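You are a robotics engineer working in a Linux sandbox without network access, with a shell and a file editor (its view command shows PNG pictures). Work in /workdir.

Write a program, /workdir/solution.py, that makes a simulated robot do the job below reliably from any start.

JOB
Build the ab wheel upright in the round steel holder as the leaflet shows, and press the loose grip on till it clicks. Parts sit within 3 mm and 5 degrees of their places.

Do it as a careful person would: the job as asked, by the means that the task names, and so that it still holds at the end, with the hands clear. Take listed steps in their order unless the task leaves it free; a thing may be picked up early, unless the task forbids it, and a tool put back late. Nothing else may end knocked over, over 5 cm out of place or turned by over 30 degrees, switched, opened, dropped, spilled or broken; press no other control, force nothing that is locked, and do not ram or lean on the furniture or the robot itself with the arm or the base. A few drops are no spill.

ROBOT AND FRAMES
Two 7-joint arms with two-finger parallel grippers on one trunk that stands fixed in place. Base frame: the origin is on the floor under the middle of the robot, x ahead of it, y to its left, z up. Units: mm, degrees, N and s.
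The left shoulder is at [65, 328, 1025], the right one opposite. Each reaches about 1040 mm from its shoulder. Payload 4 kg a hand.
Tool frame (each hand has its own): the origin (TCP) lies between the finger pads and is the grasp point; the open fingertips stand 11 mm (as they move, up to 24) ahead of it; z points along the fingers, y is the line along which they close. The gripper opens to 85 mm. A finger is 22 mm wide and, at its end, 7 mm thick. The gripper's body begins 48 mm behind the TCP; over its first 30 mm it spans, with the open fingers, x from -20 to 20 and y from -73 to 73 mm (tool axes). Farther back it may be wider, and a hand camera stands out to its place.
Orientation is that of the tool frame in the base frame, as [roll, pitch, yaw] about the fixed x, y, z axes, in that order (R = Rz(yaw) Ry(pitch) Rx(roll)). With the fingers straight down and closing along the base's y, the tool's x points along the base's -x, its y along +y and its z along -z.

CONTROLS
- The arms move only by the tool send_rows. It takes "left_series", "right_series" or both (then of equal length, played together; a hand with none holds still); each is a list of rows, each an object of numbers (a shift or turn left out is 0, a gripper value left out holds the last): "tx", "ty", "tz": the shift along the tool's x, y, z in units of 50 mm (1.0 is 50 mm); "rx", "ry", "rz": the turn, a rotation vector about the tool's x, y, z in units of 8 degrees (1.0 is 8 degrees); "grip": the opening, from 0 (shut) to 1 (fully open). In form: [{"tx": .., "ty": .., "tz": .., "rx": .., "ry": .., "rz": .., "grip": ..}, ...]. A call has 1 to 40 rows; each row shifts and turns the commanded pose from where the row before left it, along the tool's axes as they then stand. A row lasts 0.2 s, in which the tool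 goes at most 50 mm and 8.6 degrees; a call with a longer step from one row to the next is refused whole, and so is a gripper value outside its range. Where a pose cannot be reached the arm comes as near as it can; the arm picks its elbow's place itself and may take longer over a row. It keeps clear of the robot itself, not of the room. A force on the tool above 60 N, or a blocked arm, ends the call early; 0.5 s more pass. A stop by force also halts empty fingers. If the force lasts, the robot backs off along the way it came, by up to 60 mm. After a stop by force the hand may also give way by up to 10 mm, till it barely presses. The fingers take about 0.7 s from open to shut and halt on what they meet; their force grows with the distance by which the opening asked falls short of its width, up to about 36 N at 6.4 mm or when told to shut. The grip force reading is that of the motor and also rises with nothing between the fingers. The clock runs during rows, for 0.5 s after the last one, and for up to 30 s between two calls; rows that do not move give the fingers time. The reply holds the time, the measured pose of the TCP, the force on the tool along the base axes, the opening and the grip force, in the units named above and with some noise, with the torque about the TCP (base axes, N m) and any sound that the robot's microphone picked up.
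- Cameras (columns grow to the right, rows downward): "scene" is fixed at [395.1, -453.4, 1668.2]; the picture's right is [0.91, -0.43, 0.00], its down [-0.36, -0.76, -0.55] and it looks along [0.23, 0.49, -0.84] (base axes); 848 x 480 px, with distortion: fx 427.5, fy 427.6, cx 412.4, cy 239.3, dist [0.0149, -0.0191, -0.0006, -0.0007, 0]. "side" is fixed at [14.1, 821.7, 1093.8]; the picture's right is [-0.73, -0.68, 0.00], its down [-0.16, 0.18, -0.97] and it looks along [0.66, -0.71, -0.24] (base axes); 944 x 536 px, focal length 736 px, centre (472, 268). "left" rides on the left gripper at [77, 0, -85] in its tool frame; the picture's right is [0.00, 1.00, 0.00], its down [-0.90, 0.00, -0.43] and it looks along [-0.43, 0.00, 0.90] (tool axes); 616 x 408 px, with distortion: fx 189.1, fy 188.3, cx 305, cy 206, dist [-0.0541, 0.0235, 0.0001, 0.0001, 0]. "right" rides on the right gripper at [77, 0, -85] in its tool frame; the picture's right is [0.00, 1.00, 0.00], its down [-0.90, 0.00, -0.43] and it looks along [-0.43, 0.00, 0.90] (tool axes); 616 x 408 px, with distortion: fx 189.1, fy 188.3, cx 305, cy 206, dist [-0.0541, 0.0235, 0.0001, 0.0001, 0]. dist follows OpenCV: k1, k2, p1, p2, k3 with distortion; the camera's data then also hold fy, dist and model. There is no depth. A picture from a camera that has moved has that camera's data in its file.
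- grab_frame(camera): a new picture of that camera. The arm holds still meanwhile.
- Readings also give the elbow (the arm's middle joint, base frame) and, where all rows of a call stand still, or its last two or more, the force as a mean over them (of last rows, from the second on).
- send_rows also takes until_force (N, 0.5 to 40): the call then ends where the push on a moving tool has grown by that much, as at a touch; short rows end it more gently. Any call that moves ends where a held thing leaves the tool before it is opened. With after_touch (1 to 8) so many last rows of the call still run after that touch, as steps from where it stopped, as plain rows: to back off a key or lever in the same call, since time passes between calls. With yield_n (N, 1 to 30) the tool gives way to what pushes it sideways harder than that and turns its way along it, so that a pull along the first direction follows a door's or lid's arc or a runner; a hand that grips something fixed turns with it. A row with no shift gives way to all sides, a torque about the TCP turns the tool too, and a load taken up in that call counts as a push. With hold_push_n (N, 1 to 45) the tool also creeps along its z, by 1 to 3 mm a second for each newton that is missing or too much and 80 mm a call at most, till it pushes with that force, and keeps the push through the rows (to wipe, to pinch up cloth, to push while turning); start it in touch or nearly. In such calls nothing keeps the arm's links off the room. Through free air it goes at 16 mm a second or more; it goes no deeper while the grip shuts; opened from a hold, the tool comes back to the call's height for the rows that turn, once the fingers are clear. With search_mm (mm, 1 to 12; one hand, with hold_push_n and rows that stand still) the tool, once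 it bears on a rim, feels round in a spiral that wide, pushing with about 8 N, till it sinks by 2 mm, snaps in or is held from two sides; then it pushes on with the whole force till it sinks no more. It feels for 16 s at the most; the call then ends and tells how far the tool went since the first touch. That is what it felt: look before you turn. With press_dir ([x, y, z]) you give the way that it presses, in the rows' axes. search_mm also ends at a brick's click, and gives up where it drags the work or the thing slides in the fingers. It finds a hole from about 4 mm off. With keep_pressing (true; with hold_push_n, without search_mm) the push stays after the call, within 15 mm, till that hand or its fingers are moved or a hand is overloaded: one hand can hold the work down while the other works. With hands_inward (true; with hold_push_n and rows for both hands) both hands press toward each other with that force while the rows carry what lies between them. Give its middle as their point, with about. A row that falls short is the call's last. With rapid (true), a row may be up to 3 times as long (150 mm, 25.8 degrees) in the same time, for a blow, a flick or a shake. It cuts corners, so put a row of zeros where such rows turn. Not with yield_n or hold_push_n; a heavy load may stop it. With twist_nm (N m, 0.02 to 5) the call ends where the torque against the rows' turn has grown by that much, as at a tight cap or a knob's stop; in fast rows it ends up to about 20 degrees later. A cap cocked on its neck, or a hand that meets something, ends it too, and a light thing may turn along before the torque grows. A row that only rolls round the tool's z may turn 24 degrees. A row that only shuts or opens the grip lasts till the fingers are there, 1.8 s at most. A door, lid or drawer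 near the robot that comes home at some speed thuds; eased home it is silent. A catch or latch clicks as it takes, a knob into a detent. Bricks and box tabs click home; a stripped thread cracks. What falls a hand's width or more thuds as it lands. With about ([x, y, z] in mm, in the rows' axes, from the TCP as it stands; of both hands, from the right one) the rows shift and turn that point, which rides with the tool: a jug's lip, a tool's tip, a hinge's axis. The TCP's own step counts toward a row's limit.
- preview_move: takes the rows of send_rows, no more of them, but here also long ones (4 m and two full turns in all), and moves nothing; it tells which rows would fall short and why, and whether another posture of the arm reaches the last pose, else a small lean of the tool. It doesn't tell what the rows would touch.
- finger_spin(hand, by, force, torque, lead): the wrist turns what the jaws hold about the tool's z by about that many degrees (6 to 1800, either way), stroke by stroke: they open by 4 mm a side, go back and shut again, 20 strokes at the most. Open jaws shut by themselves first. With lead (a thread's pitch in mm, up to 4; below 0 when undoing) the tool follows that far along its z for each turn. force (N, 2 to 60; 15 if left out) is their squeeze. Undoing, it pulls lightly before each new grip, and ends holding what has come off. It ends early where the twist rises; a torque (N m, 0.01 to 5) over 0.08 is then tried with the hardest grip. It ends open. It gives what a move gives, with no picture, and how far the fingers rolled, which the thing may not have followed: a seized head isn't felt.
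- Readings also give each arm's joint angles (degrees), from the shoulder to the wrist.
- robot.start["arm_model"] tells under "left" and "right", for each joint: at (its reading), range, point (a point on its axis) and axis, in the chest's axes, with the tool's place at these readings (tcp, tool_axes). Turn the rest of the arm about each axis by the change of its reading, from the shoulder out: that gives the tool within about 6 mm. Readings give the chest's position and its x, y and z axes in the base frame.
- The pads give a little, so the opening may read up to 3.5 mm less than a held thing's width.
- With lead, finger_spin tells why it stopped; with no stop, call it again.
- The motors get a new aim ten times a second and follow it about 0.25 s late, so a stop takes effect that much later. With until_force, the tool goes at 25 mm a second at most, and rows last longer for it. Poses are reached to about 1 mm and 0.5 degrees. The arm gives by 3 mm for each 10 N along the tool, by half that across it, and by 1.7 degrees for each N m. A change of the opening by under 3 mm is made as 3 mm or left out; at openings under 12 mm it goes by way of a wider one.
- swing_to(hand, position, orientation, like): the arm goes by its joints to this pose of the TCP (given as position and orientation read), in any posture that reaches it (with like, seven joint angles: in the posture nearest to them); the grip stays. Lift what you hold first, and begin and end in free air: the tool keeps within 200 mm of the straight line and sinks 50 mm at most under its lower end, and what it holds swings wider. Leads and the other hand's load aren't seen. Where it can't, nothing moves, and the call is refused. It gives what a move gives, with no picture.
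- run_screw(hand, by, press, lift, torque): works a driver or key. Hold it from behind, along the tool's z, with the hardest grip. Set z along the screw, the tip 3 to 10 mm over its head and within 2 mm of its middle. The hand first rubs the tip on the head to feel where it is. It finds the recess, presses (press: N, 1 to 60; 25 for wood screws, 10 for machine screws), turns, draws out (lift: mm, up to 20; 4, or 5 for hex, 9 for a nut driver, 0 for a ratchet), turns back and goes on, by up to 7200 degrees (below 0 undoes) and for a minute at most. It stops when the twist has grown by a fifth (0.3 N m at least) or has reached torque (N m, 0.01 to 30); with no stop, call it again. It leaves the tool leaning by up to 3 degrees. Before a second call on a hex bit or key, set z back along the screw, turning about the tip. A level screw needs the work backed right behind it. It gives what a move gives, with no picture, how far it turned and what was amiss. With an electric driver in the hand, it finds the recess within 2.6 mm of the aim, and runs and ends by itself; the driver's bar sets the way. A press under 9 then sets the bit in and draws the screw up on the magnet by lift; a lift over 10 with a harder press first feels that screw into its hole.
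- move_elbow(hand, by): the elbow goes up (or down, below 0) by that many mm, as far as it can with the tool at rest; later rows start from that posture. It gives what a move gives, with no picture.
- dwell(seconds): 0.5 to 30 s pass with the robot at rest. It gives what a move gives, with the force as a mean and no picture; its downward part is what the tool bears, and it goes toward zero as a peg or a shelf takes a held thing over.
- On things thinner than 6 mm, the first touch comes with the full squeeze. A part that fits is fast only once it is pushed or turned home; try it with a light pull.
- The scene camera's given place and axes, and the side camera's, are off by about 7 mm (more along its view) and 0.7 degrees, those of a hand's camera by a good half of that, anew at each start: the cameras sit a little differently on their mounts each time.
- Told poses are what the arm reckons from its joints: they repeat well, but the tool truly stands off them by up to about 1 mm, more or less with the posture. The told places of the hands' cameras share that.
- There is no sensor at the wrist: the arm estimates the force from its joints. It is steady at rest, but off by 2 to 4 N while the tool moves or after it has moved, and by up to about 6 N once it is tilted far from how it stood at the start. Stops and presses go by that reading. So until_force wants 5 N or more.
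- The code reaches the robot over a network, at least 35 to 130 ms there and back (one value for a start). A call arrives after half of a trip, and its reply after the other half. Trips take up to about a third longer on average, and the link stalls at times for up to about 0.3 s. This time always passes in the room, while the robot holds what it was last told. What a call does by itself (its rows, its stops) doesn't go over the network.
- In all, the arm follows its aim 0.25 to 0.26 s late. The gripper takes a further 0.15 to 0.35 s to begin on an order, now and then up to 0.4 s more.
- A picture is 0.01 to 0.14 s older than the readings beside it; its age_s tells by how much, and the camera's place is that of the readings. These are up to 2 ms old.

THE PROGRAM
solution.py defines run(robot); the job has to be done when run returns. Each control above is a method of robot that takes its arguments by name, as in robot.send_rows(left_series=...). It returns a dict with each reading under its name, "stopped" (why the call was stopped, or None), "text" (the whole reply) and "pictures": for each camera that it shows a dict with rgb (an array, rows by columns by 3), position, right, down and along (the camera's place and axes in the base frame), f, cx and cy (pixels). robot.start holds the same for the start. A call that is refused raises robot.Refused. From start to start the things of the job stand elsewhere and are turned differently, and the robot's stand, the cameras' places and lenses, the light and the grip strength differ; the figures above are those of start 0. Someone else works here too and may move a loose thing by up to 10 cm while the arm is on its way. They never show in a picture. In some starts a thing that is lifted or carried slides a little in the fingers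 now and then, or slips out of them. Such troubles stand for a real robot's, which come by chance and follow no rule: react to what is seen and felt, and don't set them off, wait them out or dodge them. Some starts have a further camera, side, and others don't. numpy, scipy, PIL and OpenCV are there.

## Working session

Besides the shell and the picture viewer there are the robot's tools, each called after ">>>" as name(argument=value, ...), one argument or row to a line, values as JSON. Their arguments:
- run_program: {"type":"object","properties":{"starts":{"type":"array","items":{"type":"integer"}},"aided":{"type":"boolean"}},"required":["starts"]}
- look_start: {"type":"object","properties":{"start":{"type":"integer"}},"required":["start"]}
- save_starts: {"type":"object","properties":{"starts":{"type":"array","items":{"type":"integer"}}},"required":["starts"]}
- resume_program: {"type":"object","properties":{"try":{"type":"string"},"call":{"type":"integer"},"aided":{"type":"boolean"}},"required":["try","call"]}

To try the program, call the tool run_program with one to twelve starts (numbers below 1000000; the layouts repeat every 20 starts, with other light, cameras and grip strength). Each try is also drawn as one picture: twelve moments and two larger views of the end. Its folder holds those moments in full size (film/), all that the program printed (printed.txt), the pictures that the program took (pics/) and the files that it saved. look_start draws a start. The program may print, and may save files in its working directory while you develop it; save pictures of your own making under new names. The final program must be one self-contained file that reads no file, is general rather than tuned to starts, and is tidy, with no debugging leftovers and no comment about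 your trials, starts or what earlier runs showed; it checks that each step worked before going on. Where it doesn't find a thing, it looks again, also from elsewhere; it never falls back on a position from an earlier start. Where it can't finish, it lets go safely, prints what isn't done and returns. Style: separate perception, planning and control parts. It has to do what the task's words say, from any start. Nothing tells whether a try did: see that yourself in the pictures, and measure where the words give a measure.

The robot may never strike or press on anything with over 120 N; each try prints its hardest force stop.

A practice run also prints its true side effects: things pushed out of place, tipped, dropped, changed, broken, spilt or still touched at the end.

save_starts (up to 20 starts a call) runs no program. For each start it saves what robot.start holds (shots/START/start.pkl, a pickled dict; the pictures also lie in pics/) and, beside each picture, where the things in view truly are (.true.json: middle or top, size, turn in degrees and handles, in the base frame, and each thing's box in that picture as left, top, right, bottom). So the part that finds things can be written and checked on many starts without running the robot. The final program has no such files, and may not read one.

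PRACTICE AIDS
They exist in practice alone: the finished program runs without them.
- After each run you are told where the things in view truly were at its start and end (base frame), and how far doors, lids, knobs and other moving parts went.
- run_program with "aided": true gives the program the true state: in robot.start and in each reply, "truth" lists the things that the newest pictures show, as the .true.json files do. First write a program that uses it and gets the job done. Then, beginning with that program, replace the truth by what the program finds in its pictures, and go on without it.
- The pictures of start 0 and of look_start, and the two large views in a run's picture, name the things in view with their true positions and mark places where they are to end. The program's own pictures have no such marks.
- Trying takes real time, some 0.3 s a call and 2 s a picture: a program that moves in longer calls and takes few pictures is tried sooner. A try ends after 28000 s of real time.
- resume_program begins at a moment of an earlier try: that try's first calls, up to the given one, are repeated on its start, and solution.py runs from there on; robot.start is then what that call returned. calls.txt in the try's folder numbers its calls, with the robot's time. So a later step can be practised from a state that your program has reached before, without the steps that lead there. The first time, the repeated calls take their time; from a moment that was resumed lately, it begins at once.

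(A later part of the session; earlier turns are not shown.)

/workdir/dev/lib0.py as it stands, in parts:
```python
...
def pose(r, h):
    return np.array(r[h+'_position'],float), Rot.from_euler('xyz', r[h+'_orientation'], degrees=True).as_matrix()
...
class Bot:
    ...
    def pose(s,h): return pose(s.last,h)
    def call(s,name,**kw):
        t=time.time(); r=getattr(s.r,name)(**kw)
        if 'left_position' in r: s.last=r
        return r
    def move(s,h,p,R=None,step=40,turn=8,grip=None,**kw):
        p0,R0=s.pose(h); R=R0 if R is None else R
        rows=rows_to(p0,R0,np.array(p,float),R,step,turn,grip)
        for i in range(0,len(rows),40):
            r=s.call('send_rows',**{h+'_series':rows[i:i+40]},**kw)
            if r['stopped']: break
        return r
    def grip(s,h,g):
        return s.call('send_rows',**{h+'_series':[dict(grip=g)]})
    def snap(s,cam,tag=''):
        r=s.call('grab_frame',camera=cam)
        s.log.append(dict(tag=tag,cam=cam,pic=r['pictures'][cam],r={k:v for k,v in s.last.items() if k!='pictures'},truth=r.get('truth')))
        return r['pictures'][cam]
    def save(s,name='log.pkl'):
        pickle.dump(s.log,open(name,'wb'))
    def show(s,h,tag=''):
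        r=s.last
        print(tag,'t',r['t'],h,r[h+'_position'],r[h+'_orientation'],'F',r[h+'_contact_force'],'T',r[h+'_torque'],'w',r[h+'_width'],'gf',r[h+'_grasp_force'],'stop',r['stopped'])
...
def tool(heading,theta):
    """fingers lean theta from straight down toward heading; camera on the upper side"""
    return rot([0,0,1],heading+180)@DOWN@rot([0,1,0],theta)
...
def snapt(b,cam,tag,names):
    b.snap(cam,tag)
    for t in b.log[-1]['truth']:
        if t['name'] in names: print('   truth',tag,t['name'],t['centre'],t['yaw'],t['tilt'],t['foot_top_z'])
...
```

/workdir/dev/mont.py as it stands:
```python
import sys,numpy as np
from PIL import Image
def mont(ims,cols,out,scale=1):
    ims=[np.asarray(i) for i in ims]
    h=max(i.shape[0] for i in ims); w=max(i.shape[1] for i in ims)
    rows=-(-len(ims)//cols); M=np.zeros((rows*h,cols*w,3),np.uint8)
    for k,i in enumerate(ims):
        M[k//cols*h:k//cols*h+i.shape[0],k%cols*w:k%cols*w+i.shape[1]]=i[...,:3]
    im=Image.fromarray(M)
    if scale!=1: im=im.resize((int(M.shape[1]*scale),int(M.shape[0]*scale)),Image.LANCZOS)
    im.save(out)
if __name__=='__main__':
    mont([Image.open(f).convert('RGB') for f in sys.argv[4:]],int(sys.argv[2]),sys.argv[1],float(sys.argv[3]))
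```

```bash
cd /workdir; cat runs/006_start0/calls.txt | cut -c1-160 | sed -n 78,140p; cat runs/006_start0/printed.txt | cut -c1-220 | head -60
```

```text
78 136.5 s send_rows
79 137.7 s send_rows
80 137.7 s grab_frame
81 140.2 s send_rows
82 142.3 s send_rows
83 144.6 s send_rows
84 145.7 s send_rows
85 145.8 s grab_frame
86 148.3 s send_rows
87 149.5 s send_rows
88 149.5 s grab_frame
89 153.1 s send_rows
90 153.1 s grab_frame
91 155.2 s send_rows
92 156.6 s send_rows
93 156.6 s grab_frame
94 160.8 s send_rows
95 160.8 s grab_frame
96 163.8 s send_rows
97 163.8 s grab_frame
98 165.0 s send_rows
99 166.5 s send_rows
100 167.4 s send_rows
101 167.5 s grab_frame
102 170.4 s send_rows
103 172.9 s send_rows
104 173.8 s send_rows
105 173.8 s grab_frame
106 175.4 s send_rows
107 178.0 s send_rows
108 178.0 s grab_frame
109 181.0 s send_rows
110 183.9 s send_rows
111 185.2 s send_rows
112 185.3 s grab_frame
113 188.7 s send_rows
114 188.7 s grab_frame
115 190.8 s send_rows
116 190.9 s grab_frame
117 192.0 s send_rows
118 193.6 s send_rows
119 194.5 s send_rows
120 194.6 s grab_frame
121 196.7 s send_rows
122 200.2 s send_rows
123 200.2 s grab_frame
124 201.4 s send_rows
125 202.9 s send_rows
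126 202.9 s grab_frame
127 206.1 s send_rows
128 206.2 s grab_frame
129 209.4 s send_rows
130 210.8 s send_rows
131 211.5 s send_rows
132 212.2 s send_rows
133 213.0 s send_rows
134 213.7 s send_rows
135 214.4 s send_rows
136 215.2 s send_rows
137 215.9 s send_rows
138 216.7 s send_rows
139 217.4 s send_rows
140 218.2 s send_rows
['stopped', 'text', 't', 'left_position', 'left_orientation', 'left_contact_force', 'left_torque', 'left_width', 'left_grasp_force', 'left_joint angles', 'left_elbow', 'right_position', 'right_orientation', 'right_contac
over t 144.6 right [493.9, -138.4, 917.7] [-180.0, -30.3, 30.0] F [-0.6, 0.3, -0.4] T [-0.27, -0.07, -0.1] w 20.4 gf 0.1 stop None
at t 148.3 right [492.4, -139.5, 797.6] [-179.9, -29.7, 29.9] F [-0.1, -0.7, 0.4] T [-0.08, 0.06, 0.05] w 20.4 gf 0.1 stop None
shut t 149.5 right [492.3, -139.6, 797.6] [-180.0, -29.7, 30.0] F [0.2, -0.5, 0.3] T [-0.19, 0.05, 0.06] w 10.0 gf 35.6 stop None
   truth spoked wheel_held spoked wheel [584.0, 101.0, 902.0] -125.0 0 [889.0, 915.0]
   truth spoked wheel_held spoked wheel [533.0, -116.0, 777.0] -90.0 0 [764.0, 790.0]
up t 153.1 right [493.4, -138.7, 1079.7] [180.0, -29.5, 29.9] F [0.0, 0.7, -3.1] T [-0.22, 0.01, -0.06] w 10.0 gf 35.7 stop None
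   truth spoked wheel_up spoked wheel [584.0, 101.0, 902.0] -125.0 0 [889.0, 915.0]
   truth spoked wheel_up spoked wheel [534.0, -115.0, 1059.0] -90.0 0 [1046.0, 1072.0]
above t 155.2 right [564.9, 60.8, 1094.6] [179.8, -30.1, 65.0] F [-0.2, -0.5, -3.1] T [-0.09, -0.24, 0.05] w 10.0 gf 36.0 stop None
   truth spoked wheel_above ab wheel axle [584.0, 102.0, 895.0] -68.0 0 [774.0, 1017.0]
   truth spoked wheel_above spoked wheel [584.0, 101.0, 902.0] -125.0 0 [889.0, 915.0]
   truth spoked wheel_above spoked wheel [584.0, 103.0, 1039.0] -55.0 0 [1025.0, 1053.0]
engaged t 160.8 right [564.6, 59.4, 1023.5] [-179.8, -30.0, 65.1] F [0.1, 1.2, -1.2] T [-0.42, 0.04, 0.17] w 10.0 gf 35.9 stop None
   truth spoked wheel_eng ab wheel axle [584.0, 102.0, 895.0] -68.0 0 [774.0, 1017.0]
   truth spoked wheel_eng spoked wheel [584.0, 101.0, 902.0] -125.0 0 [889.0, 915.0]
   truth spoked wheel_eng spoked wheel [584.0, 102.0, 1003.0] -55.0 0 [990.0, 1017.0]
seat t 163.8 right [564.6, 60.1, 965.9] [-179.8, -30.0, 65.1] F [0.4, -0.1, -2.2] T [-0.23, 0.04, 0.3] w 10.0 gf 35.4 stop None
   truth spoked wheel_seat ab wheel axle [584.0, 102.0, 895.0] -68.0 0 [774.0, 1017.0]
   truth spoked wheel_seat spoked wheel [584.0, 101.0, 902.0] -125.0 0 [889.0, 915.0]
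   truth spoked wheel_seat spoked wheel [584.0, 103.0, 945.0] -55.0 0 [932.0, 959.0]
back t 166.5 right [549.8, 28.4, 1027.0] [-179.8, -30.0, 65.1] F [-0.9, 0.4, -3.6] T [0.01, -0.29, -0.02] w 20.4 gf 0.1 stop None
   truth spoked wheel_done ab wheel axle [584.0, 102.0, 895.0] -68.0 0 [774.0, 1017.0]
   truth spoked wheel_done spoked wheel [584.0, 101.0, 902.0] -125.0 0 [889.0, 915.0]
   truth spoked wheel_done spoked wheel [584.0, 102.0, 942.0] -55.0 0 [929.0, 955.0]
over t 172.9 right [572.8, -263.0, 910.2] [-179.9, -44.8, 104.7] F [-2.1, 1.2, -2.0] T [-0.35, -0.25, 0.06] w 54.4 gf 0.1 stop None
at t 175.4 right [573.6, -261.4, 790.5] [-179.7, -44.8, 104.6] F [-1.3, -0.4, -2.9] T [0.18, -0.07, -0.01] w 54.4 gf 0.0 stop None
shut t 178.0 right [573.7, -260.8, 791.1] [-179.7, -44.8, 104.6] F [-1.1, -0.3, -3.3] T [0.19, -0.09, -0.01] w 36.0 gf 35.6 stop None
   truth collar_held collar [583.0, 102.0, 882.0] -98.0 0 [875.0, 889.0]
   truth collar_held collar [571.0, -252.0, 771.0] -89.0 0 [764.0, 778.0]
up t 181.0 right [572.8, -261.1, 1080.2] [-179.7, -44.7, 104.6] F [-0.3, 1.1, -3.0] T [-0.21, -0.19, -0.06] w 36.0 gf 35.9 stop None
above t 183.9 right [581.7, 94.4, 1087.1] [179.8, -45.3, 65.0] F [-1.9, 0.9, -1.4] T [-0.23, -0.38, -0.14] w 36.0 gf 35.9 stop None
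   truth collar_above ab wheel axle [584.0, 102.0, 895.0] -68.0 0 [774.0, 1017.0]
   truth collar_above collar [583.0, 102.0, 882.0] -98.0 0 [875.0, 889.0]
   truth collar_above collar [584.0, 103.0, 1031.0] -129.0 0 [1024.0, 1038.0]
engaged t 188.7 right [580.5, 93.9, 1025.2] [-179.9, -44.9, 64.9] F [-1.8, 0.7, 0.6] T [-0.49, -0.02, -0.03] w 36.0 gf 35.8 stop None
   truth collar_eng ab wheel axle [584.0, 102.0, 895.0] -68.0 0 [774.0, 1017.0]
   truth collar_eng collar [584.0, 102.0, 882.0] -98.0 0 [875.0, 889.0]
   truth collar_eng collar [584.0, 103.0, 1005.0] -129.0 0 [998.0, 1012.0]
seat t 190.8 right [581.2, 95.1, 985.0] [-179.9, -44.8, 64.9] F [-0.6, -1.1, 0.0] T [-0.36, -0.08, 0.2] w 36.0 gf 36.0 stop None
   truth collar_seat ab wheel axle [584.0, 103.0, 895.0] -68.0 0 [774.0, 1017.0]
   truth collar_seat collar [584.0, 103.0, 882.0] -98.0 0 [875.0, 889.0]
   truth collar_seat collar [585.0, 104.0, 965.0] -129.0 0 [958.0, 972.0]
back t 193.6 right [559.0, 49.8, 1035.2] [-179.9, -44.9, 64.9] F [-1.0, 0.1, -1.6] T [-0.26, -0.16, -0.1] w 49.6 gf 0.0 stop None
   truth collar_done ab wheel axle [584.0, 102.0, 895.0] -68.0 0 [774.0, 1017.0]
   truth collar_done collar [583.0, 102.0, 882.0] -98.0 0 [875.0, 889.0]
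   truth collar_done collar [584.0, 102.0, 962.0] -127.0 0 [955.0, 969.0]
over t 200.2 right [435.0, -286.9, 915.7] [-179.7, -44.9, 33.4] F [-1.6, 0.8, -1.0] T [-0.24, 0.05, -0.11] w 59.7 gf 0.1 stop None
at t 201.4 right [446.6, -282.3, 900.7] [-179.1, -44.8, 32.5] F [-0.9, 0.9, 0.2] T [-0.44, 0.11, -0.02] w 59.7 gf 0.0 stop None
shut t 202.9 right [446.7, -281.6, 900.5] [-179.3, -44.4, 32.6] F [-0.7, 1.1, 0.2] T [-0.51, 0.1, -0.04] w 0.0 gf 29.0 stop None
   truth grip_held loose foam grip [491.0, -253.0, 814.0] -90.0 0 [764.0, 865.0]
up t 206.1 right [482.4, -257.7, 1120.1] [-179.2, -44.4, 32.6] F [-0.9, 0.1, 0.2] T [-0.23, 0.01, -0.05] w 0.0 gf 28.1 stop None
   truth loose foam grip_up loose foam grip [491.0, -253.0, 814.0] -90.0 0 [764.0, 865.0]
above t 209.4 right [579.9, 95.0, 1130.5] [179.8, -45.0, 65.1] F [-1.1, -1.0, -1.0] T [-0.03, -0.18, 0.07] w 0.0 gf 29.3 stop None
target [ 580.41396514   94.30972342 1097.48528137]
above t 210.8 right [581.6, 93.8, 1097.4] [179.9, -45.1, 65.0] F [-0.7, -0.3, -0.8] T [-0.24, -0.08, 0.1] w 0.0 gf 28.7 stop None
above t 211.5 right [580.3, 94.1, 1097.2] [179.9, -45.0, 65.0] F [0.1, -0.5, -1.6] T [-0.12, -0.02, 0.14] w 0.0 gf 28.8 stop None
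above t 212.2 right [580.3, 94.1, 1097.3] [179.9, -45.0, 65.0] F [0.0, -0.6, -1.6] T [-0.12, -0.04, 0.15] w 0.0 gf 28.2 stop None
above t 213.0 right [580.2, 94.3, 1098.3] [179.9, -45.0, 65.0] F [0.0, -0.3, -1.9] T [-0.13, -0.03, 0.1] w 0.0 gf 28.9 stop None
zero t 213.7 right [580.2, 94.3, 1098.4] [179.9, -45.0, 65.0] F [0.0, -0.3, -2.0] T [-0.11, -0.02, 0.09] w 0.0 gf 28.5 stop None
```

View /workdir/start0/pics/000_scene.png

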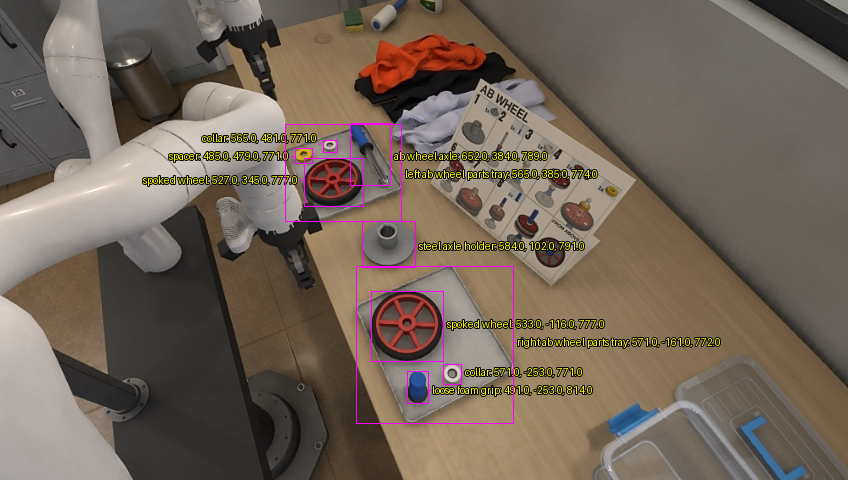

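```bash
cd /workdir; cat > dev/e5.py <<'EOF'

def run(robot):
    b=Bot(robot); st=robot.start
    b.last=robot.send_rows(right_series=[{}])
    H=[584,102]
    h='right'; name='loose foam grip'; c=[491,-253]
    R=tool(100,45); p=np.array([c[0],c[1],764+62])-R@[0,0,12]; g=R.T@(np.array([c[0],c[1],764])-p)
    b.move(h,[p[0],p[1],1080]); b.move(h,p-R[:,2]*90,R,grip=60/85); b.show(h,'over'); b.snap(h,'grip_hover')
    b.move(h,p,R,step=10); b.move(h,p,R); b.show(h,'at'); print(p); b.snap(h,'grip_at'); b.grip(h,0); b.show(h,'shut'); snapt(b,h,'grip_held',[name])
    b.move(h,[p[0],p[1],1120],step=20); b.show(h,'up'); snapt(b,h,name+'_up',[name])
    R1=tool(65,45)
    def at(z): return np.array([H[0],H[1],z])-R1@g
    b.move(h,at(1060),R1,step=30); b.show(h,'above')
    for i in range(2):
        b.move(h,at(1027),R1,step=10); b.show(h,'above')
    snapt(b,h,name+'_above',[name,'ab wheel axle'])
    b.move('left',[H[0]-70,H[1]+170,1070],tool(-65,65)); b.snap('left','grip_obs')
    r=b.move(h,at(950),R1,step=2,until_force=6); b.show(h,'engaged'); print(r['text'][:300]); snapt(b,'left',name+'_eng',[name,'ab wheel axle'])
    for F in (10,15,20,25,30,35):
        p,R=b.pose(h)
        r=b.call('send_rows',right_series=[{}]*8,hold_push_n=F,press_dir=[float(a) for a in R.T@[0,0,-1]]); b.show(h,'press%d'%F)
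        print([l for l in r['text'].split('\n') if not l.startswith(('left','right','chest','t:'))], {k:r[k] for k in r if not k.startswith(('left','right','text','truth','pictures'))})
        snapt(b,'left',name+'_pressed',[name,'ab wheel axle'])
        if 'click' in r['text']: break
    print(r['text'])
    b.grip(h,60/85)
    p,R=b.pose(h); b.move(h,p-R[:,2]*90,step=15); b.show(h,'back')
    snapt(b,'left',name+'_done',[name,'ab wheel axle'])
    b.save()
EOF
cat dev/lib0.py dev/e5.py > solution.py; grep -n "def tipz\|def snapt" dev/lib0.py dev/e3.py; python3 -c "import ast;ast.parse(open('solution.py').read())"
```

```text
dev/lib0.py:91:def tipz(w): return 24-57.15*(1-np.sqrt(1-(-0.103+w/2/57.15)**2))
dev/lib0.py:96:def snapt(b,cam,tag,names):
```

>>> resume_program(
  try="006_start0",
  call=120,
  aided=true,
)

```text
start 0: the program ran to its end; ended at 242 s after 34 calls; force stops 0; side effects: none; picture: runs/007_start0/film.png
truly, at the start (base frame, mm): steel axle holder middle [584.0, 102.0, 791.0], turned -100.0 degrees; ab wheel axle middle [652.0, 384.0, 789.0], turned 0.0 degrees; collar middle [565.0, 481.0, 771.0], turned -90.0 degrees; spoked wheel middle [527.0, 345.0, 777.0], turned -90.0 degrees; spacer middle [485.0, 479.0, 771.0], turned -90.0 degrees; spoked wheel middle [533.0, -116.0, 777.0], turned -90.0 degrees; collar middle [571.0, -253.0, 771.0], turned -90.0 degrees; loose foam grip middle [491.0, -253.0, 814.0], turned -90.0 degrees; left ab wheel parts tray middle [565.0, 385.0, 774.0], turned -90.0 degrees; right ab wheel parts tray middle [571.0, -161.0, 772.0], turned -90.0 degrees
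truly, at the end (base frame, mm): steel axle holder middle [584.0, 102.0, 791.0], turned -100.0 degrees; ab wheel axle middle [585.0, 102.0, 895.0], turned -68.0 degrees; spoked wheel middle [585.0, 102.0, 902.0], turned -125.0 degrees; spacer middle [584.0, 102.0, 922.0], turned -85.0 degrees; spoked wheel middle [584.0, 102.0, 942.0], turned -55.0 degrees; collar middle [584.0, 102.0, 962.0], turned -127.0 degrees; loose foam grip middle [585.0, 102.0, 1020.0], turned -125.0 degrees; left ab wheel parts tray middle [565.0, 385.0, 774.0], turned -90.0 degrees; right ab wheel parts tray middle [571.0, -161.0, 772.0], turned -90.0 degrees; ab wheel leaflet middle [917.0, 56.0, 893.0], turned -74.0 degrees
truly, parts that move: table box left latch turns from 0 (shut) to 150 (open) degrees: 148 at the start, 148 to 148 on the way, 148 at the end
, 0.13, 0.15] w 30.4 gf 35.3 stop None
[] {'stopped': None, 't': 233.5, 'chest position': [-0.4, -0.0, 1025.0], 'chest axes': [[1.0, 0.0, 0.0006], [0.0, 1.0, 0.0001], [-0.0006, -0.0001, 1.0]]}
   truth loose foam grip_pressed ab wheel axle [585.0, 103.0, 895.0] -68.0 0 [774.0, 1017.0]
   truth loose foam grip_pressed loose foam grip [585.0, 104.0, 1020.0] -125.0 0 [969.0, 1071.0]
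press30 t 235.7 right [582.0, 96.8, 1039.7] [179.5, -46.8, 65.5] F [-2.1, -2.2, 29.7] T [0.12, 0.16, 0.15] w 30.4 gf 35.6 stop None
[] {'stopped': None, 't': 235.7, 'chest position': [-0.6, -0.2, 1024.9], 'chest axes': [[1.0, 0.0, 0.0007], [0.0, 1.0, 0.0001], [-0.0007, -0.0001, 1.0]]}
   truth loose foam grip_pressed ab wheel axle [585.0, 103.0, 895.0] -68.0 1 [774.0, 1017.0]
   truth loose foam grip_pressed loose foam grip [586.0, 104.0, 1020.0] -125.0 1 [969.0, 1071.0]
press35 t 237.9 right [582.2, 97.3, 1039.6] [179.4, -47.2, 65.5] F [-3.1, -1.8, 34.1] T [0.24, 0.14, 0.09] w 30.4 gf 36.0 stop None
[] {'stopped': None, 't': 237.9, 'chest position': [-0.7, -0.3, 1024.9], 'chest axes': [[1.0, 0.0, 0.0008], [0.0, 1.0, 0.0002], [-0.0008, -0.0002, 1.0]]}
   truth loose foam grip_pressed ab wheel axle [585.0, 104.0, 895.0] -68.0 1 [774.0, 1017.0]
   truth loose foam grip_pressed loose foam grip [586.0, 105.0, 1020.0] -125.0 1 [969.0, 1071.0]
t: 237.9
left_position: [512.7, 271.3, 1069.6]
left_orientation: [179.6, -65.1, -64.7]
left_contact_force: [0.3, 1.8, -0.2]
left_mean force: [0.36, 1.84, -0.14]
left_torque: [0.11, -0.11, -0.41]
left_width: 62.1
left_grasp_force: 0.1
left_joint angles: [-35.2, 22.5, -6.3, 110.8, -66.6, 74.9, 130.7]
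left_elbow: [188.0, 427.1, 1414.0]
right_position: [582.2, 97.3, 1039.6]
right_orientation: [179.4, -47.2, 65.5]
right_contact_force: [-3.1, -1.8, 34.1]
right_mean force: [-2.89, -1.86, 33.65]
right_torque: [0.24, 0.14, 0.09]
right_width: 30.4
right_grasp_force: 36.0
right_joint angles: [5.2, 33.5, -35.9, 87.9, -15.7, 24.3, 48.0]
right_elbow: [289.0, -315.8, 1378.1]
right joints allow a turn about the tool's z of: [260.0, -190.0]
chest position: [-0.7, -0.3, 1024.9]
chest axes: [[1.0, 0.0, 0.0008], [0.0, 1.0, 0.0002], [-0.0008, -0.0002, 1.0]]
back t 242.3 right [553.3, 36.0, 1072.4] [-179.5, -45.1, 64.7] F [-0.3, -0.1, -2.9] T [-0.03, -0.07, -0.04] w 60.4 gf 0.1 stop None
   truth loose foam grip_done ab wheel axle [585.0, 102.0, 895.0] -68.0 0 [774.0, 1017.0]
   truth loose foam grip_done loose foam grip [585.0, 102.0, 1020.0] -125.0 0 [970.0, 1071.0]
```

```bash
cd /workdir; cat runs/007_start0/printed.txt | cut -c1-330 | head -40; ls runs/007_start0 runs/007_start0/pics
```

```text
over t 199.9 right [503.9, -324.4, 897.9] [-179.4, -44.8, 99.8] F [-2.1, 0.1, -3.2] T [0.08, -0.21, -0.08] w 59.7 gf 0.1 stop None
at t 204.0 right [492.8, -261.2, 834.6] [179.7, -45.0, 100.5] F [-1.0, 0.2, -1.9] T [-0.14, -0.21, 0.14] w 59.7 gf 0.0 stop None
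[ 492.47345365 -261.35637088  834.48528137]
shut t 205.6 right [492.8, -261.1, 834.5] [179.7, -45.0, 100.5] F [-1.2, -0.1, -1.7] T [-0.11, -0.21, 0.12] w 30.4 gf 36.1 stop None
   truth grip_held loose foam grip [491.0, -253.0, 814.0] -90.0 0 [764.0, 865.0]
up t 209.2 right [492.2, -263.3, 1119.8] [179.7, -45.0, 100.5] F [-0.3, -0.5, -3.5] T [0.08, -0.09, 0.07] w 30.4 gf 36.4 stop None
   truth loose foam grip_up loose foam grip [491.0, -255.0, 1100.0] -90.0 0 [1049.0, 1150.0]
above t 212.4 right [581.8, 94.3, 1131.0] [179.9, -44.9, 64.8] F [-0.7, -0.1, -2.1] T [-0.17, -0.01, 0.19] w 30.4 gf 35.5 stop None
above t 213.7 right [580.2, 94.5, 1097.7] [180.0, -44.9, 64.7] F [-0.3, 0.5, -2.1] T [-0.25, -0.15, 0.14] w 30.4 gf 35.6 stop None
above t 214.5 right [581.1, 94.2, 1097.6] [179.9, -45.4, 65.3] F [-1.5, 1.0, -2.3] T [-0.23, -0.25, -0.04] w 30.4 gf 36.1 stop None
   truth loose foam grip_above ab wheel axle [584.0, 102.0, 895.0] -68.0 0 [774.0, 1017.0]
   truth loose foam grip_above loose foam grip [584.0, 101.0, 1077.0] -125.0 0 [1027.0, 1128.0]
engaged t 224.8 right [581.0, 94.7, 1041.6] [-179.6, -45.1, 64.9] F [-0.5, 0.5, -1.0] T [-0.26, -0.14, 0.14] w 30.4 gf 35.4 stop stopped in row 33 (right hand): the force on the tool changed by as much as was asked; the commanded pose now lies on the row's line, as far along as the tool got
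t: 224.8
left_position: [513.4, 271.5, 1069.2]
left_orientation: [179.5, -65.1, -64.6]
left_contact_force: [0.3, 2.0, -0.1]
left_torque: [0.11, -0.1, -0.42]
left_width: 62.1
left_grasp_force: 0.0
left_joint angles: [-35.2, 22.5, -6.3, 110.8, -66.6, 74.9, 130.7]
left_elbow: [188.0, 427.1, 1414.0]
rig
   truth loose foam grip_eng ab wheel axle [584.0, 102.0, 895.0] -68.0 0 [774.0, 1017.0]
   truth loose foam grip_eng loose foam grip [584.0, 102.0, 1021.0] -125.0 0 [971.0, 1072.0]
press10 t 226.9 right [581.6, 94.3, 1040.1] [-180.0, -45.4, 65.2] F [-1.2, -0.6, 10.1] T [-0.24, 0.05, 0.16] w 30.4 gf 35.9 stop None
['heard: snap'] {'stopped': None, 't': 226.9, 'chest position': [-0.1, -0.0, 1025.0], 'chest axes': [[1.0, 0.0, 0.0003], [0.0, 1.0, 0.0001], [-0.0003, -0.0001, 1.0]], 'heard': 'snap'}
   truth loose foam grip_pressed ab wheel axle [584.0, 102.0, 895.0] -68.0 0 [774.0, 1017.0]
   truth loose foam grip_pressed loose foam grip [585.0, 102.0, 1020.0] -125.0 0 [970.0, 1071.0]
press15 t 229.1 right [581.6, 95.5, 1039.9] [179.9, -45.7, 65.2] F [-1.5, -1.5, 14.7] T [-0.16, 0.07, 0.16] w 30.4 gf 35.7 stop None
[] {'stopped': None, 't': 229.1, 'chest position': [-0.2, -0.0, 1025.0], 'chest axes': [[1.0, 0.0, 0.0004], [0.0, 1.0, 0.0001], [-0.0004, -0.0001, 1.0]]}
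   truth loose foam grip_pressed ab wheel axle [585.0, 102.0, 895.0] -68.0 0 [774.0, 1017.0]
   truth loose foam grip_pressed loose foam grip [585.0, 103.0, 1020.0] -125.0 0 [970.0, 1071.0]
press20 t 231.3 right [581.7, 95.7, 1039.8] [179.8, -46.1, 65.3] F [-1.9, -1.9, 19.2] T [0.05, 0.09, 0.17] w 30.4 gf 35.6 stop None
[] {'stopped': None, 't': 231.3, 'chest position': [-0.3, -0.0, 1025.0], 'chest axes': [[1.0, 0.0, 0.0005], [0.0, 1.0, 0.0001], [-0.0005, -0.0001, 1.0]]}
   truth loose foam grip_pressed ab wheel axle [585.0, 102.0, 895.0] -68.0 0 [774.0, 1017.0]
   truth loose foam grip_pressed loose foam grip [585.0, 103.0, 1020.0] -125.0 0 [970.0, 1071.0]
press25 t 233.5 right [581.9, 96.1, 1039.6] [179.7, -46.5, 65.4] F [-2.0, -2.0, 24.9] T [0.12, 0.13, 0.15] w 30.4 gf 35.3 stop None
[] {'stopped': None, 't': 233.5, 'chest position': [-0.4, -0.0, 1025.0], 'chest axes': [[1.0, 0.0, 0.0006], [0.0, 1.0, 0.0001], [-0.0006, -0.0001, 1.0]]}
   truth loose foam grip_pressed ab wheel axle [585.0, 103.0, 895.0] -68.0 0 [774.0, 1017.0]
runs/007_start0:
calls.txt
film
film.png
log.pkl
pics
printed.txt
solution.py

runs/007_start0/pics:
148_right.json
148_right.png
152_right.json
152_right.png
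155_right.json
155_right.png
158_right.json
158_right.png
160_right.json
160_right.png
164_right.json
164_right.png
167_left.json
167_left.png
169_left.json
169_left.png
171_left.json
171_left.png
174_left.json
174_left.png
176_left.json
176_left.png
178_left.json
178_left.png
180_left.json
180_left.png
182_left.json
182_left.png
186_left.json
186_left.png
```

View /workdir/runs/007_start0/film.png

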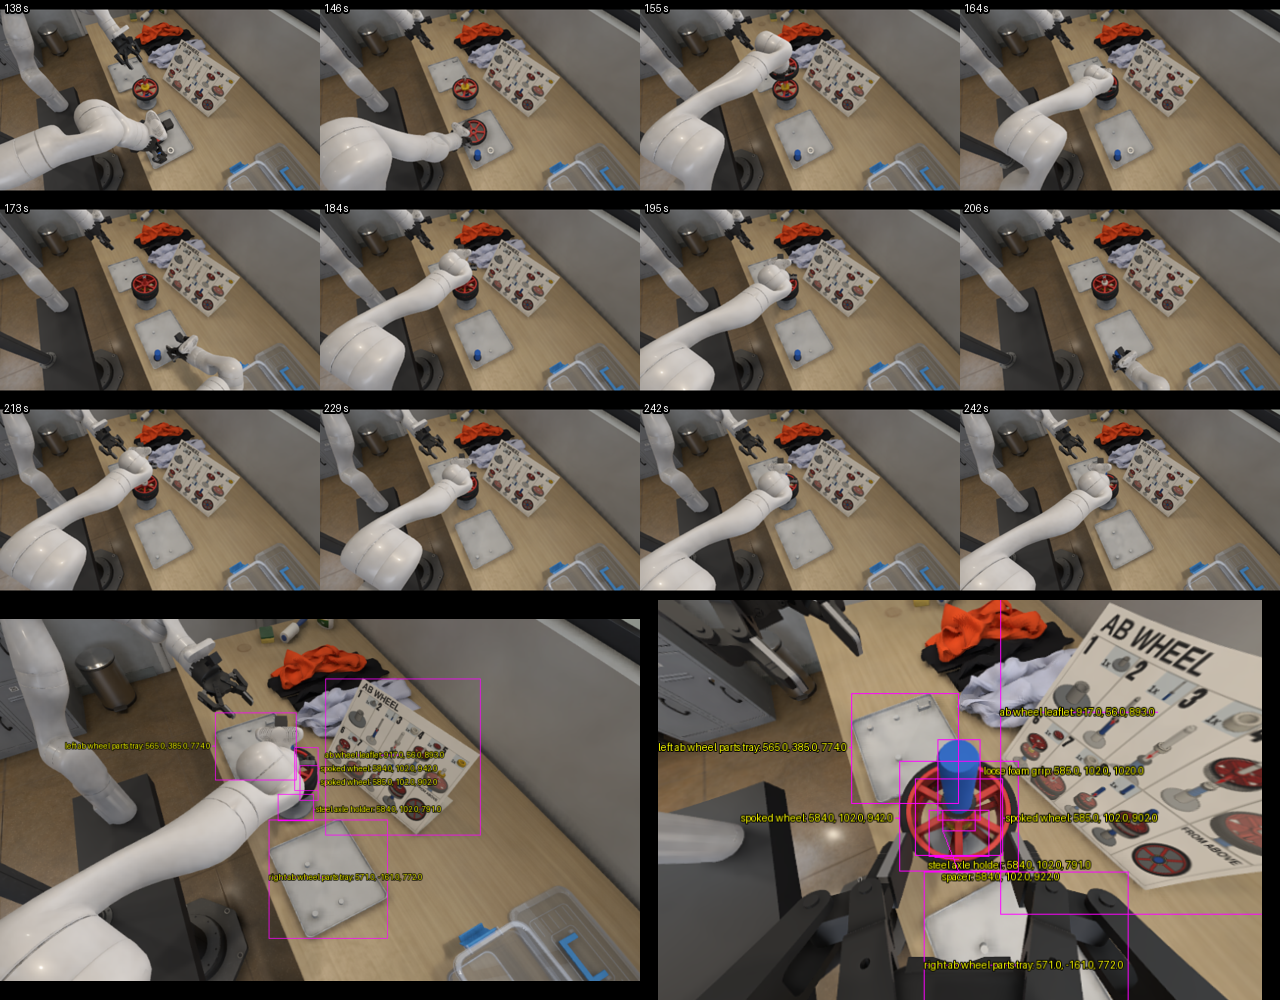

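```bash
cd /workdir; cat > dev/show.py <<'EOF'
import sys,pickle
sys.path.insert(0,'dev')
from mont import mont
out,cols,scale=sys.argv[1],int(sys.argv[2]),float(sys.argv[3])
ims=[]
for a in sys.argv[4:]:
    run,tag=a.split(':')
    import glob
    L=pickle.load(open(glob.glob(f'runs/{run}_*/log.pkl')[0],'rb'))
    ims+=[e['pic']['rgb'] for e in L if e['tag']==tag]
mont(ims,cols,out,scale)
EOF
python3 - <<'EOF'
import pickle
for r in ('005','006','007'):
    import glob
    L=pickle.load(open(glob.glob(f'/workdir/runs/{r}_*/log.pkl')[0],'rb'))
    print(r,[(e['tag'],e['cam'][0]) for e in L])
EOF
python3 dev/show.py v/a.png 3 0.9 005:survey 005:axle_above 005:axle_obs 007:grip_obs "007:loose foam grip_above"
```

```text
005 [('survey', 'r'), ('survey', 'l'), ('axle_hover', 'l'), ('axle_held', 'l'), ('axle_above', 'l'), ('axle_obs', 'r'), ('axle_in', 'l'), ('axle_free', 'r'), ('collar_hover', 'l'), ('collar_held', 'l'), ('collar_above', 'l'), ('collar_eng', 'l'), ('collar_seat', 'l'), ('collar_done', 'l'), ('spoked wheel_hover', 'l'), ('spoked wheel_held', 'l'), ('spoked wheel_up', 'l'), ('spoked wheel_above', 'l'), ('spoked wheel_eng', 'l'), ('spoked wheel_seat', 'l'), ('spoked wheel_done', 'l'), ('spacer_hover', 'l'), ('spacer_held', 'l'), ('spacer_above', 'l'), ('spacer_eng', 'l'), ('spacer_seat', 'l'), ('spacer_done', 'l')]
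006 [('spoked wheel_hover', 'r'), ('spoked wheel_held', 'r'), ('spoked wheel_up', 'r'), ('spoked wheel_above', 'r'), ('spoked wheel_eng', 'r'), ('spoked wheel_seat', 'r'), ('spoked wheel_done', 'r'), ('collar_hover', 'r'), ('collar_held', 'r'), ('collar_above', 'r'), ('collar_eng', 'r'), ('collar_seat', 'r'), ('collar_done', 'r'), ('grip_hover', 'r'), ('grip_held', 'r'), ('loose foam grip_up', 'r'), ('loose foam grip_above', 'r'), ('grip_obs', 'l'), ('loose foam grip_eng', 'l'), ('loose foam grip_pressed', 'l'), ('loose foam grip_done', 'l')]
007 [('grip_hover', 'r'), ('grip_at', 'r'), ('grip_held', 'r'), ('loose foam grip_up', 'r'), ('loose foam grip_above', 'r'), ('grip_obs', 'l'), ('loose foam grip_eng', 'l'), ('loose foam grip_pressed', 'l'), ('loose foam grip_pressed', 'l'), ('loose foam grip_pressed', 'l'), ('loose foam grip_pressed', 'l'), ('loose foam grip_pressed', 'l'), ('loose foam grip_pressed', 'l'), ('loose foam grip_done', 'l')]
```

View /workdir/v/a.png

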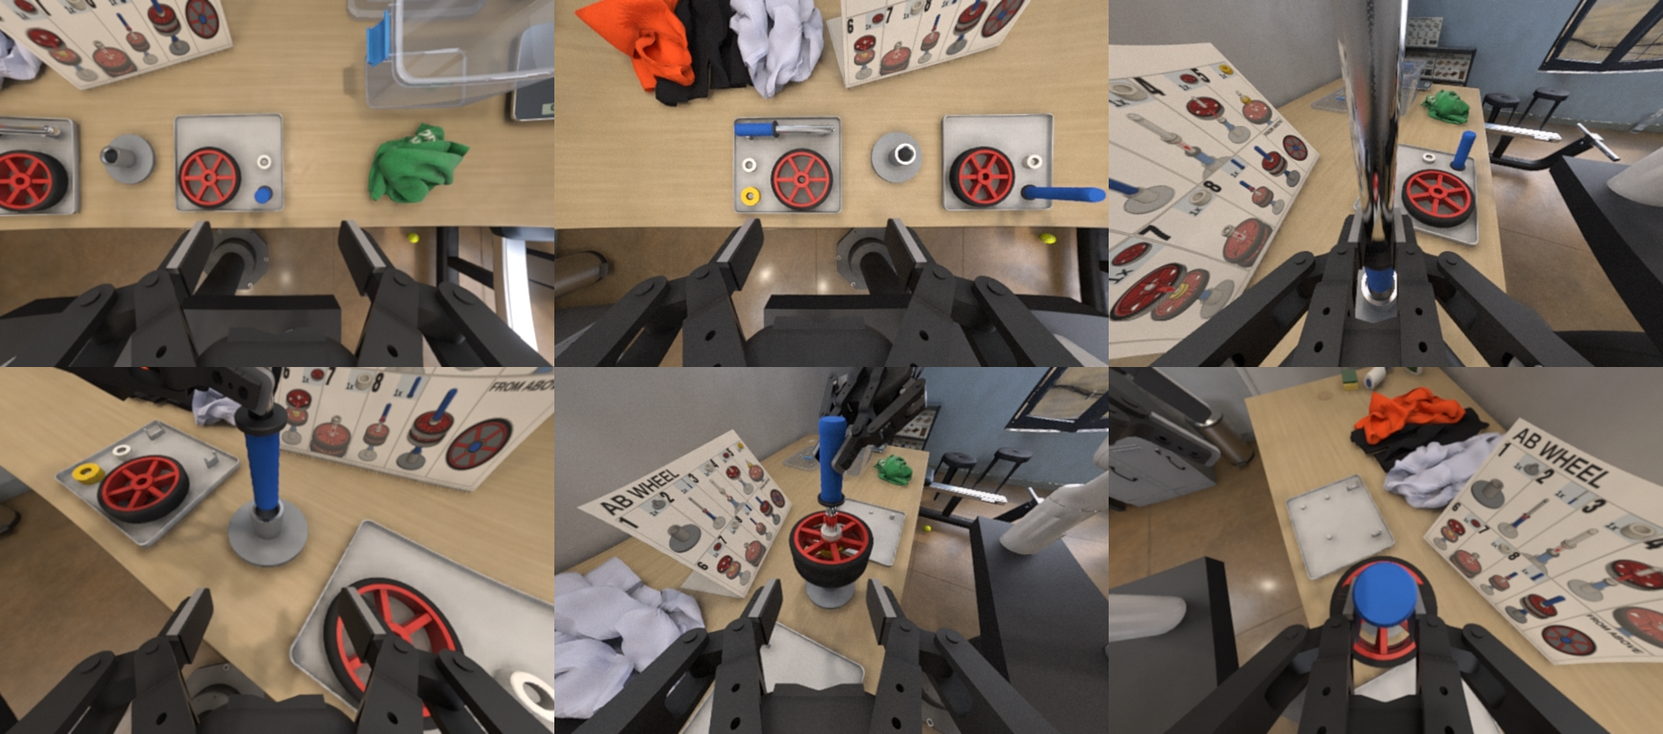

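```bash
cd /workdir; python3 - <<'EOF'
import json,glob,numpy as np,collections
names=collections.defaultdict(list)
for s in range(20):
    T={}
    for f in glob.glob(f'shots/{s}/pics/*.true.json'):
        for t in json.load(open(f))['things']: T[(t['name'],tuple(t['centre']))]=t
    for t in T.values(): names[t['name']].append(t)
    g=lambda n:[t for t in T.values() if t['name']==n]
    L=g('ab wheel leaflet'); H=g('steel axle holder'); A=g('ab wheel axle'); G=g('loose foam grip'); W=g('spoked wheel')
    print(s,'leaf',[(l['centre'],l['size'],l['yaw']) for l in L],'H',[h['centre'][:2] for h in H],'A',[(a['centre'][:2],a['yaw']) for a in A],'G',[a['centre'][:2] for a in G],'W',[a['centre'][:2] for a in W])
for n,v in names.items(): print(n,len(v),v[0].get('size'),v[0].get('foot_top_z'))
EOF
```

```text
0 leaf [] H [[584.0, 102.0]] A [([652.0, 384.0], 0.0)] G [[491.0, -253.0]] W [[527.0, 345.0], [533.0, -116.0]]
1 leaf [] H [[585.0, 54.0]] A [([702.0, 334.0], 0.0)] G [[535.0, -307.0]] W [[577.0, 295.0], [577.0, -170.0]]
2 leaf [] H [[657.0, -13.0]] A [([702.0, 234.0], 0.0)] G [[520.0, -402.0]] W [[577.0, 195.0], [583.0, -274.0]]
3 leaf [([791.0, -166.0, 893.0], [420.0, 193.0, 265.0], -99.0)] H [[466.0, -90.0]] A [([551.0, 180.0], -2.0)] G [[381.0, -455.0]] W [[425.0, 145.0], [429.0, -320.0]]
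4 leaf [([852.0, -68.0, 893.0], [420.0, 193.0, 265.0], -91.0)] H [[502.0, 25.0]] A [([602.0, 334.0], 0.0)] G [[434.0, -302.0]] W [[477.0, 295.0], [483.0, -167.0]]
5 leaf [([792.0, -121.0, 893.0], [420.0, 193.0, 265.0], -101.0)] H [[433.0, 30.0]] A [([564.0, 271.0], -2.0)] G [[379.0, -360.0]] W [[438.0, 237.0], [428.0, -225.0]]
6 leaf [] H [[453.0, -40.0]] A [([555.0, 232.0], -1.0)] G [[384.0, -411.0]] W [[430.0, 194.0], [435.0, -277.0]]
7 leaf [([759.0, -93.0, 893.0], [420.0, 193.0, 265.0], -85.0)] H [[463.0, -19.0]] A [([561.0, 224.0], -3.0)] G [[372.0, -408.0]] W [[434.0, 191.0], [424.0, -275.0]]
8 leaf [] H [[652.0, -63.0]] A [([701.0, 235.0], 0.0)] G [[531.0, -413.0]] W [[577.0, 195.0], [571.0, -275.0]]
9 leaf [] H [[599.0, 58.0]] A [([652.0, 334.0], 0.0)] G [[485.0, -307.0]] W [[527.0, 295.0], [527.0, -170.0]]
10 leaf [] H [[424.0, -35.0]] A [([557.0, 236.0], 1.0)] G [[411.0, -421.0]] W [[433.0, 194.0], [457.0, -268.0]]
11 leaf [([732.0, -142.0, 893.0], [420.0, 193.0, 265.0], -110.0)] H [[447.0, -34.0]] A [([502.0, 234.0], 0.0)] G [[331.0, -402.0]] W [[377.0, 195.0], [377.0, -266.0]]
12 leaf [] H [[611.0, -90.0]] A [([706.0, 173.0], -6.0)] G [[525.0, -451.0]] W [[578.0, 147.0], [574.0, -316.0]]
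13 leaf [] H [[551.0, 81.0]] A [([652.0, 334.0], 0.0)] G [[485.0, -307.0]] W [[527.0, 295.0], [527.0, -170.0]]
14 leaf [([788.0, -83.0, 893.0], [420.0, 193.0, 265.0], -99.0)] H [[517.0, 9.0]] A [([552.0, 284.0], 0.0)] G [[384.0, -357.0]] W [[427.0, 245.0], [420.0, -218.0]]
15 leaf [([824.0, -67.0, 893.0], [420.0, 193.0, 265.0], -84.0)] H [[549.0, 29.0]] A [([602.0, 284.0], 0.0)] G [[430.0, -359.0]] W [[477.0, 245.0], [519.0, -218.0]]
16 leaf [([823.0, -59.0, 893.0], [420.0, 193.0, 265.0], -109.0)] H [[463.0, -7.0]] A [([552.0, 284.0], 0.0)] G [[380.0, -359.0]] W [[427.0, 245.0], [430.0, -224.0]]
17 leaf [] H [[484.0, -40.0]] A [([602.0, 234.0], 0.0)] G [[448.0, -409.0]] W [[477.0, 195.0], [477.0, -268.0]]
18 leaf [] H [[614.0, -115.0]] A [([658.0, 165.0], -7.0)] G [[488.0, -456.0]] W [[530.0, 141.0], [523.0, -317.0]]
19 leaf [([813.0, -2.0, 893.0], [420.0, 193.0, 265.0], -80.0)] H [[523.0, 29.0]] A [([604.0, 326.0], -1.0)] G [[428.0, -309.0]] W [[478.0, 289.0], [476.0, -174.0]]
steel axle holder 20 [132.0, 132.0, 62.0] [760.0, 822.0]
ab wheel axle 20 [42.0, 42.0, 243.0] [768.0, 811.0]
collar 40 [36.0, 34.0, 14.0] [764.0, 778.0]
spoked wheel 40 [156.0, 156.0, 26.0] [764.0, 790.0]
spacer 20 [48.0, 46.0, 14.0] [764.0, 778.0]
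loose foam grip 20 [42.0, 40.0, 101.0] [764.0, 865.0]
left ab wheel parts tray 20 [280.0, 250.0, 28.0] [760.0, 788.0]
right ab wheel parts tray 20 [280.0, 250.0, 24.0] [760.0, 784.0]
ab wheel leaflet 9 [420.0, 193.0, 265.0] [760.0, 1025.0]
```

```bash
cd /workdir; python3 dev/show.py v/a.png 3 0.9 005:axle_hover 005:axle_held 005:collar_above "005:spoked wheel_above" 005:spacer_done 007:grip_at
```

```text
(no output)
```

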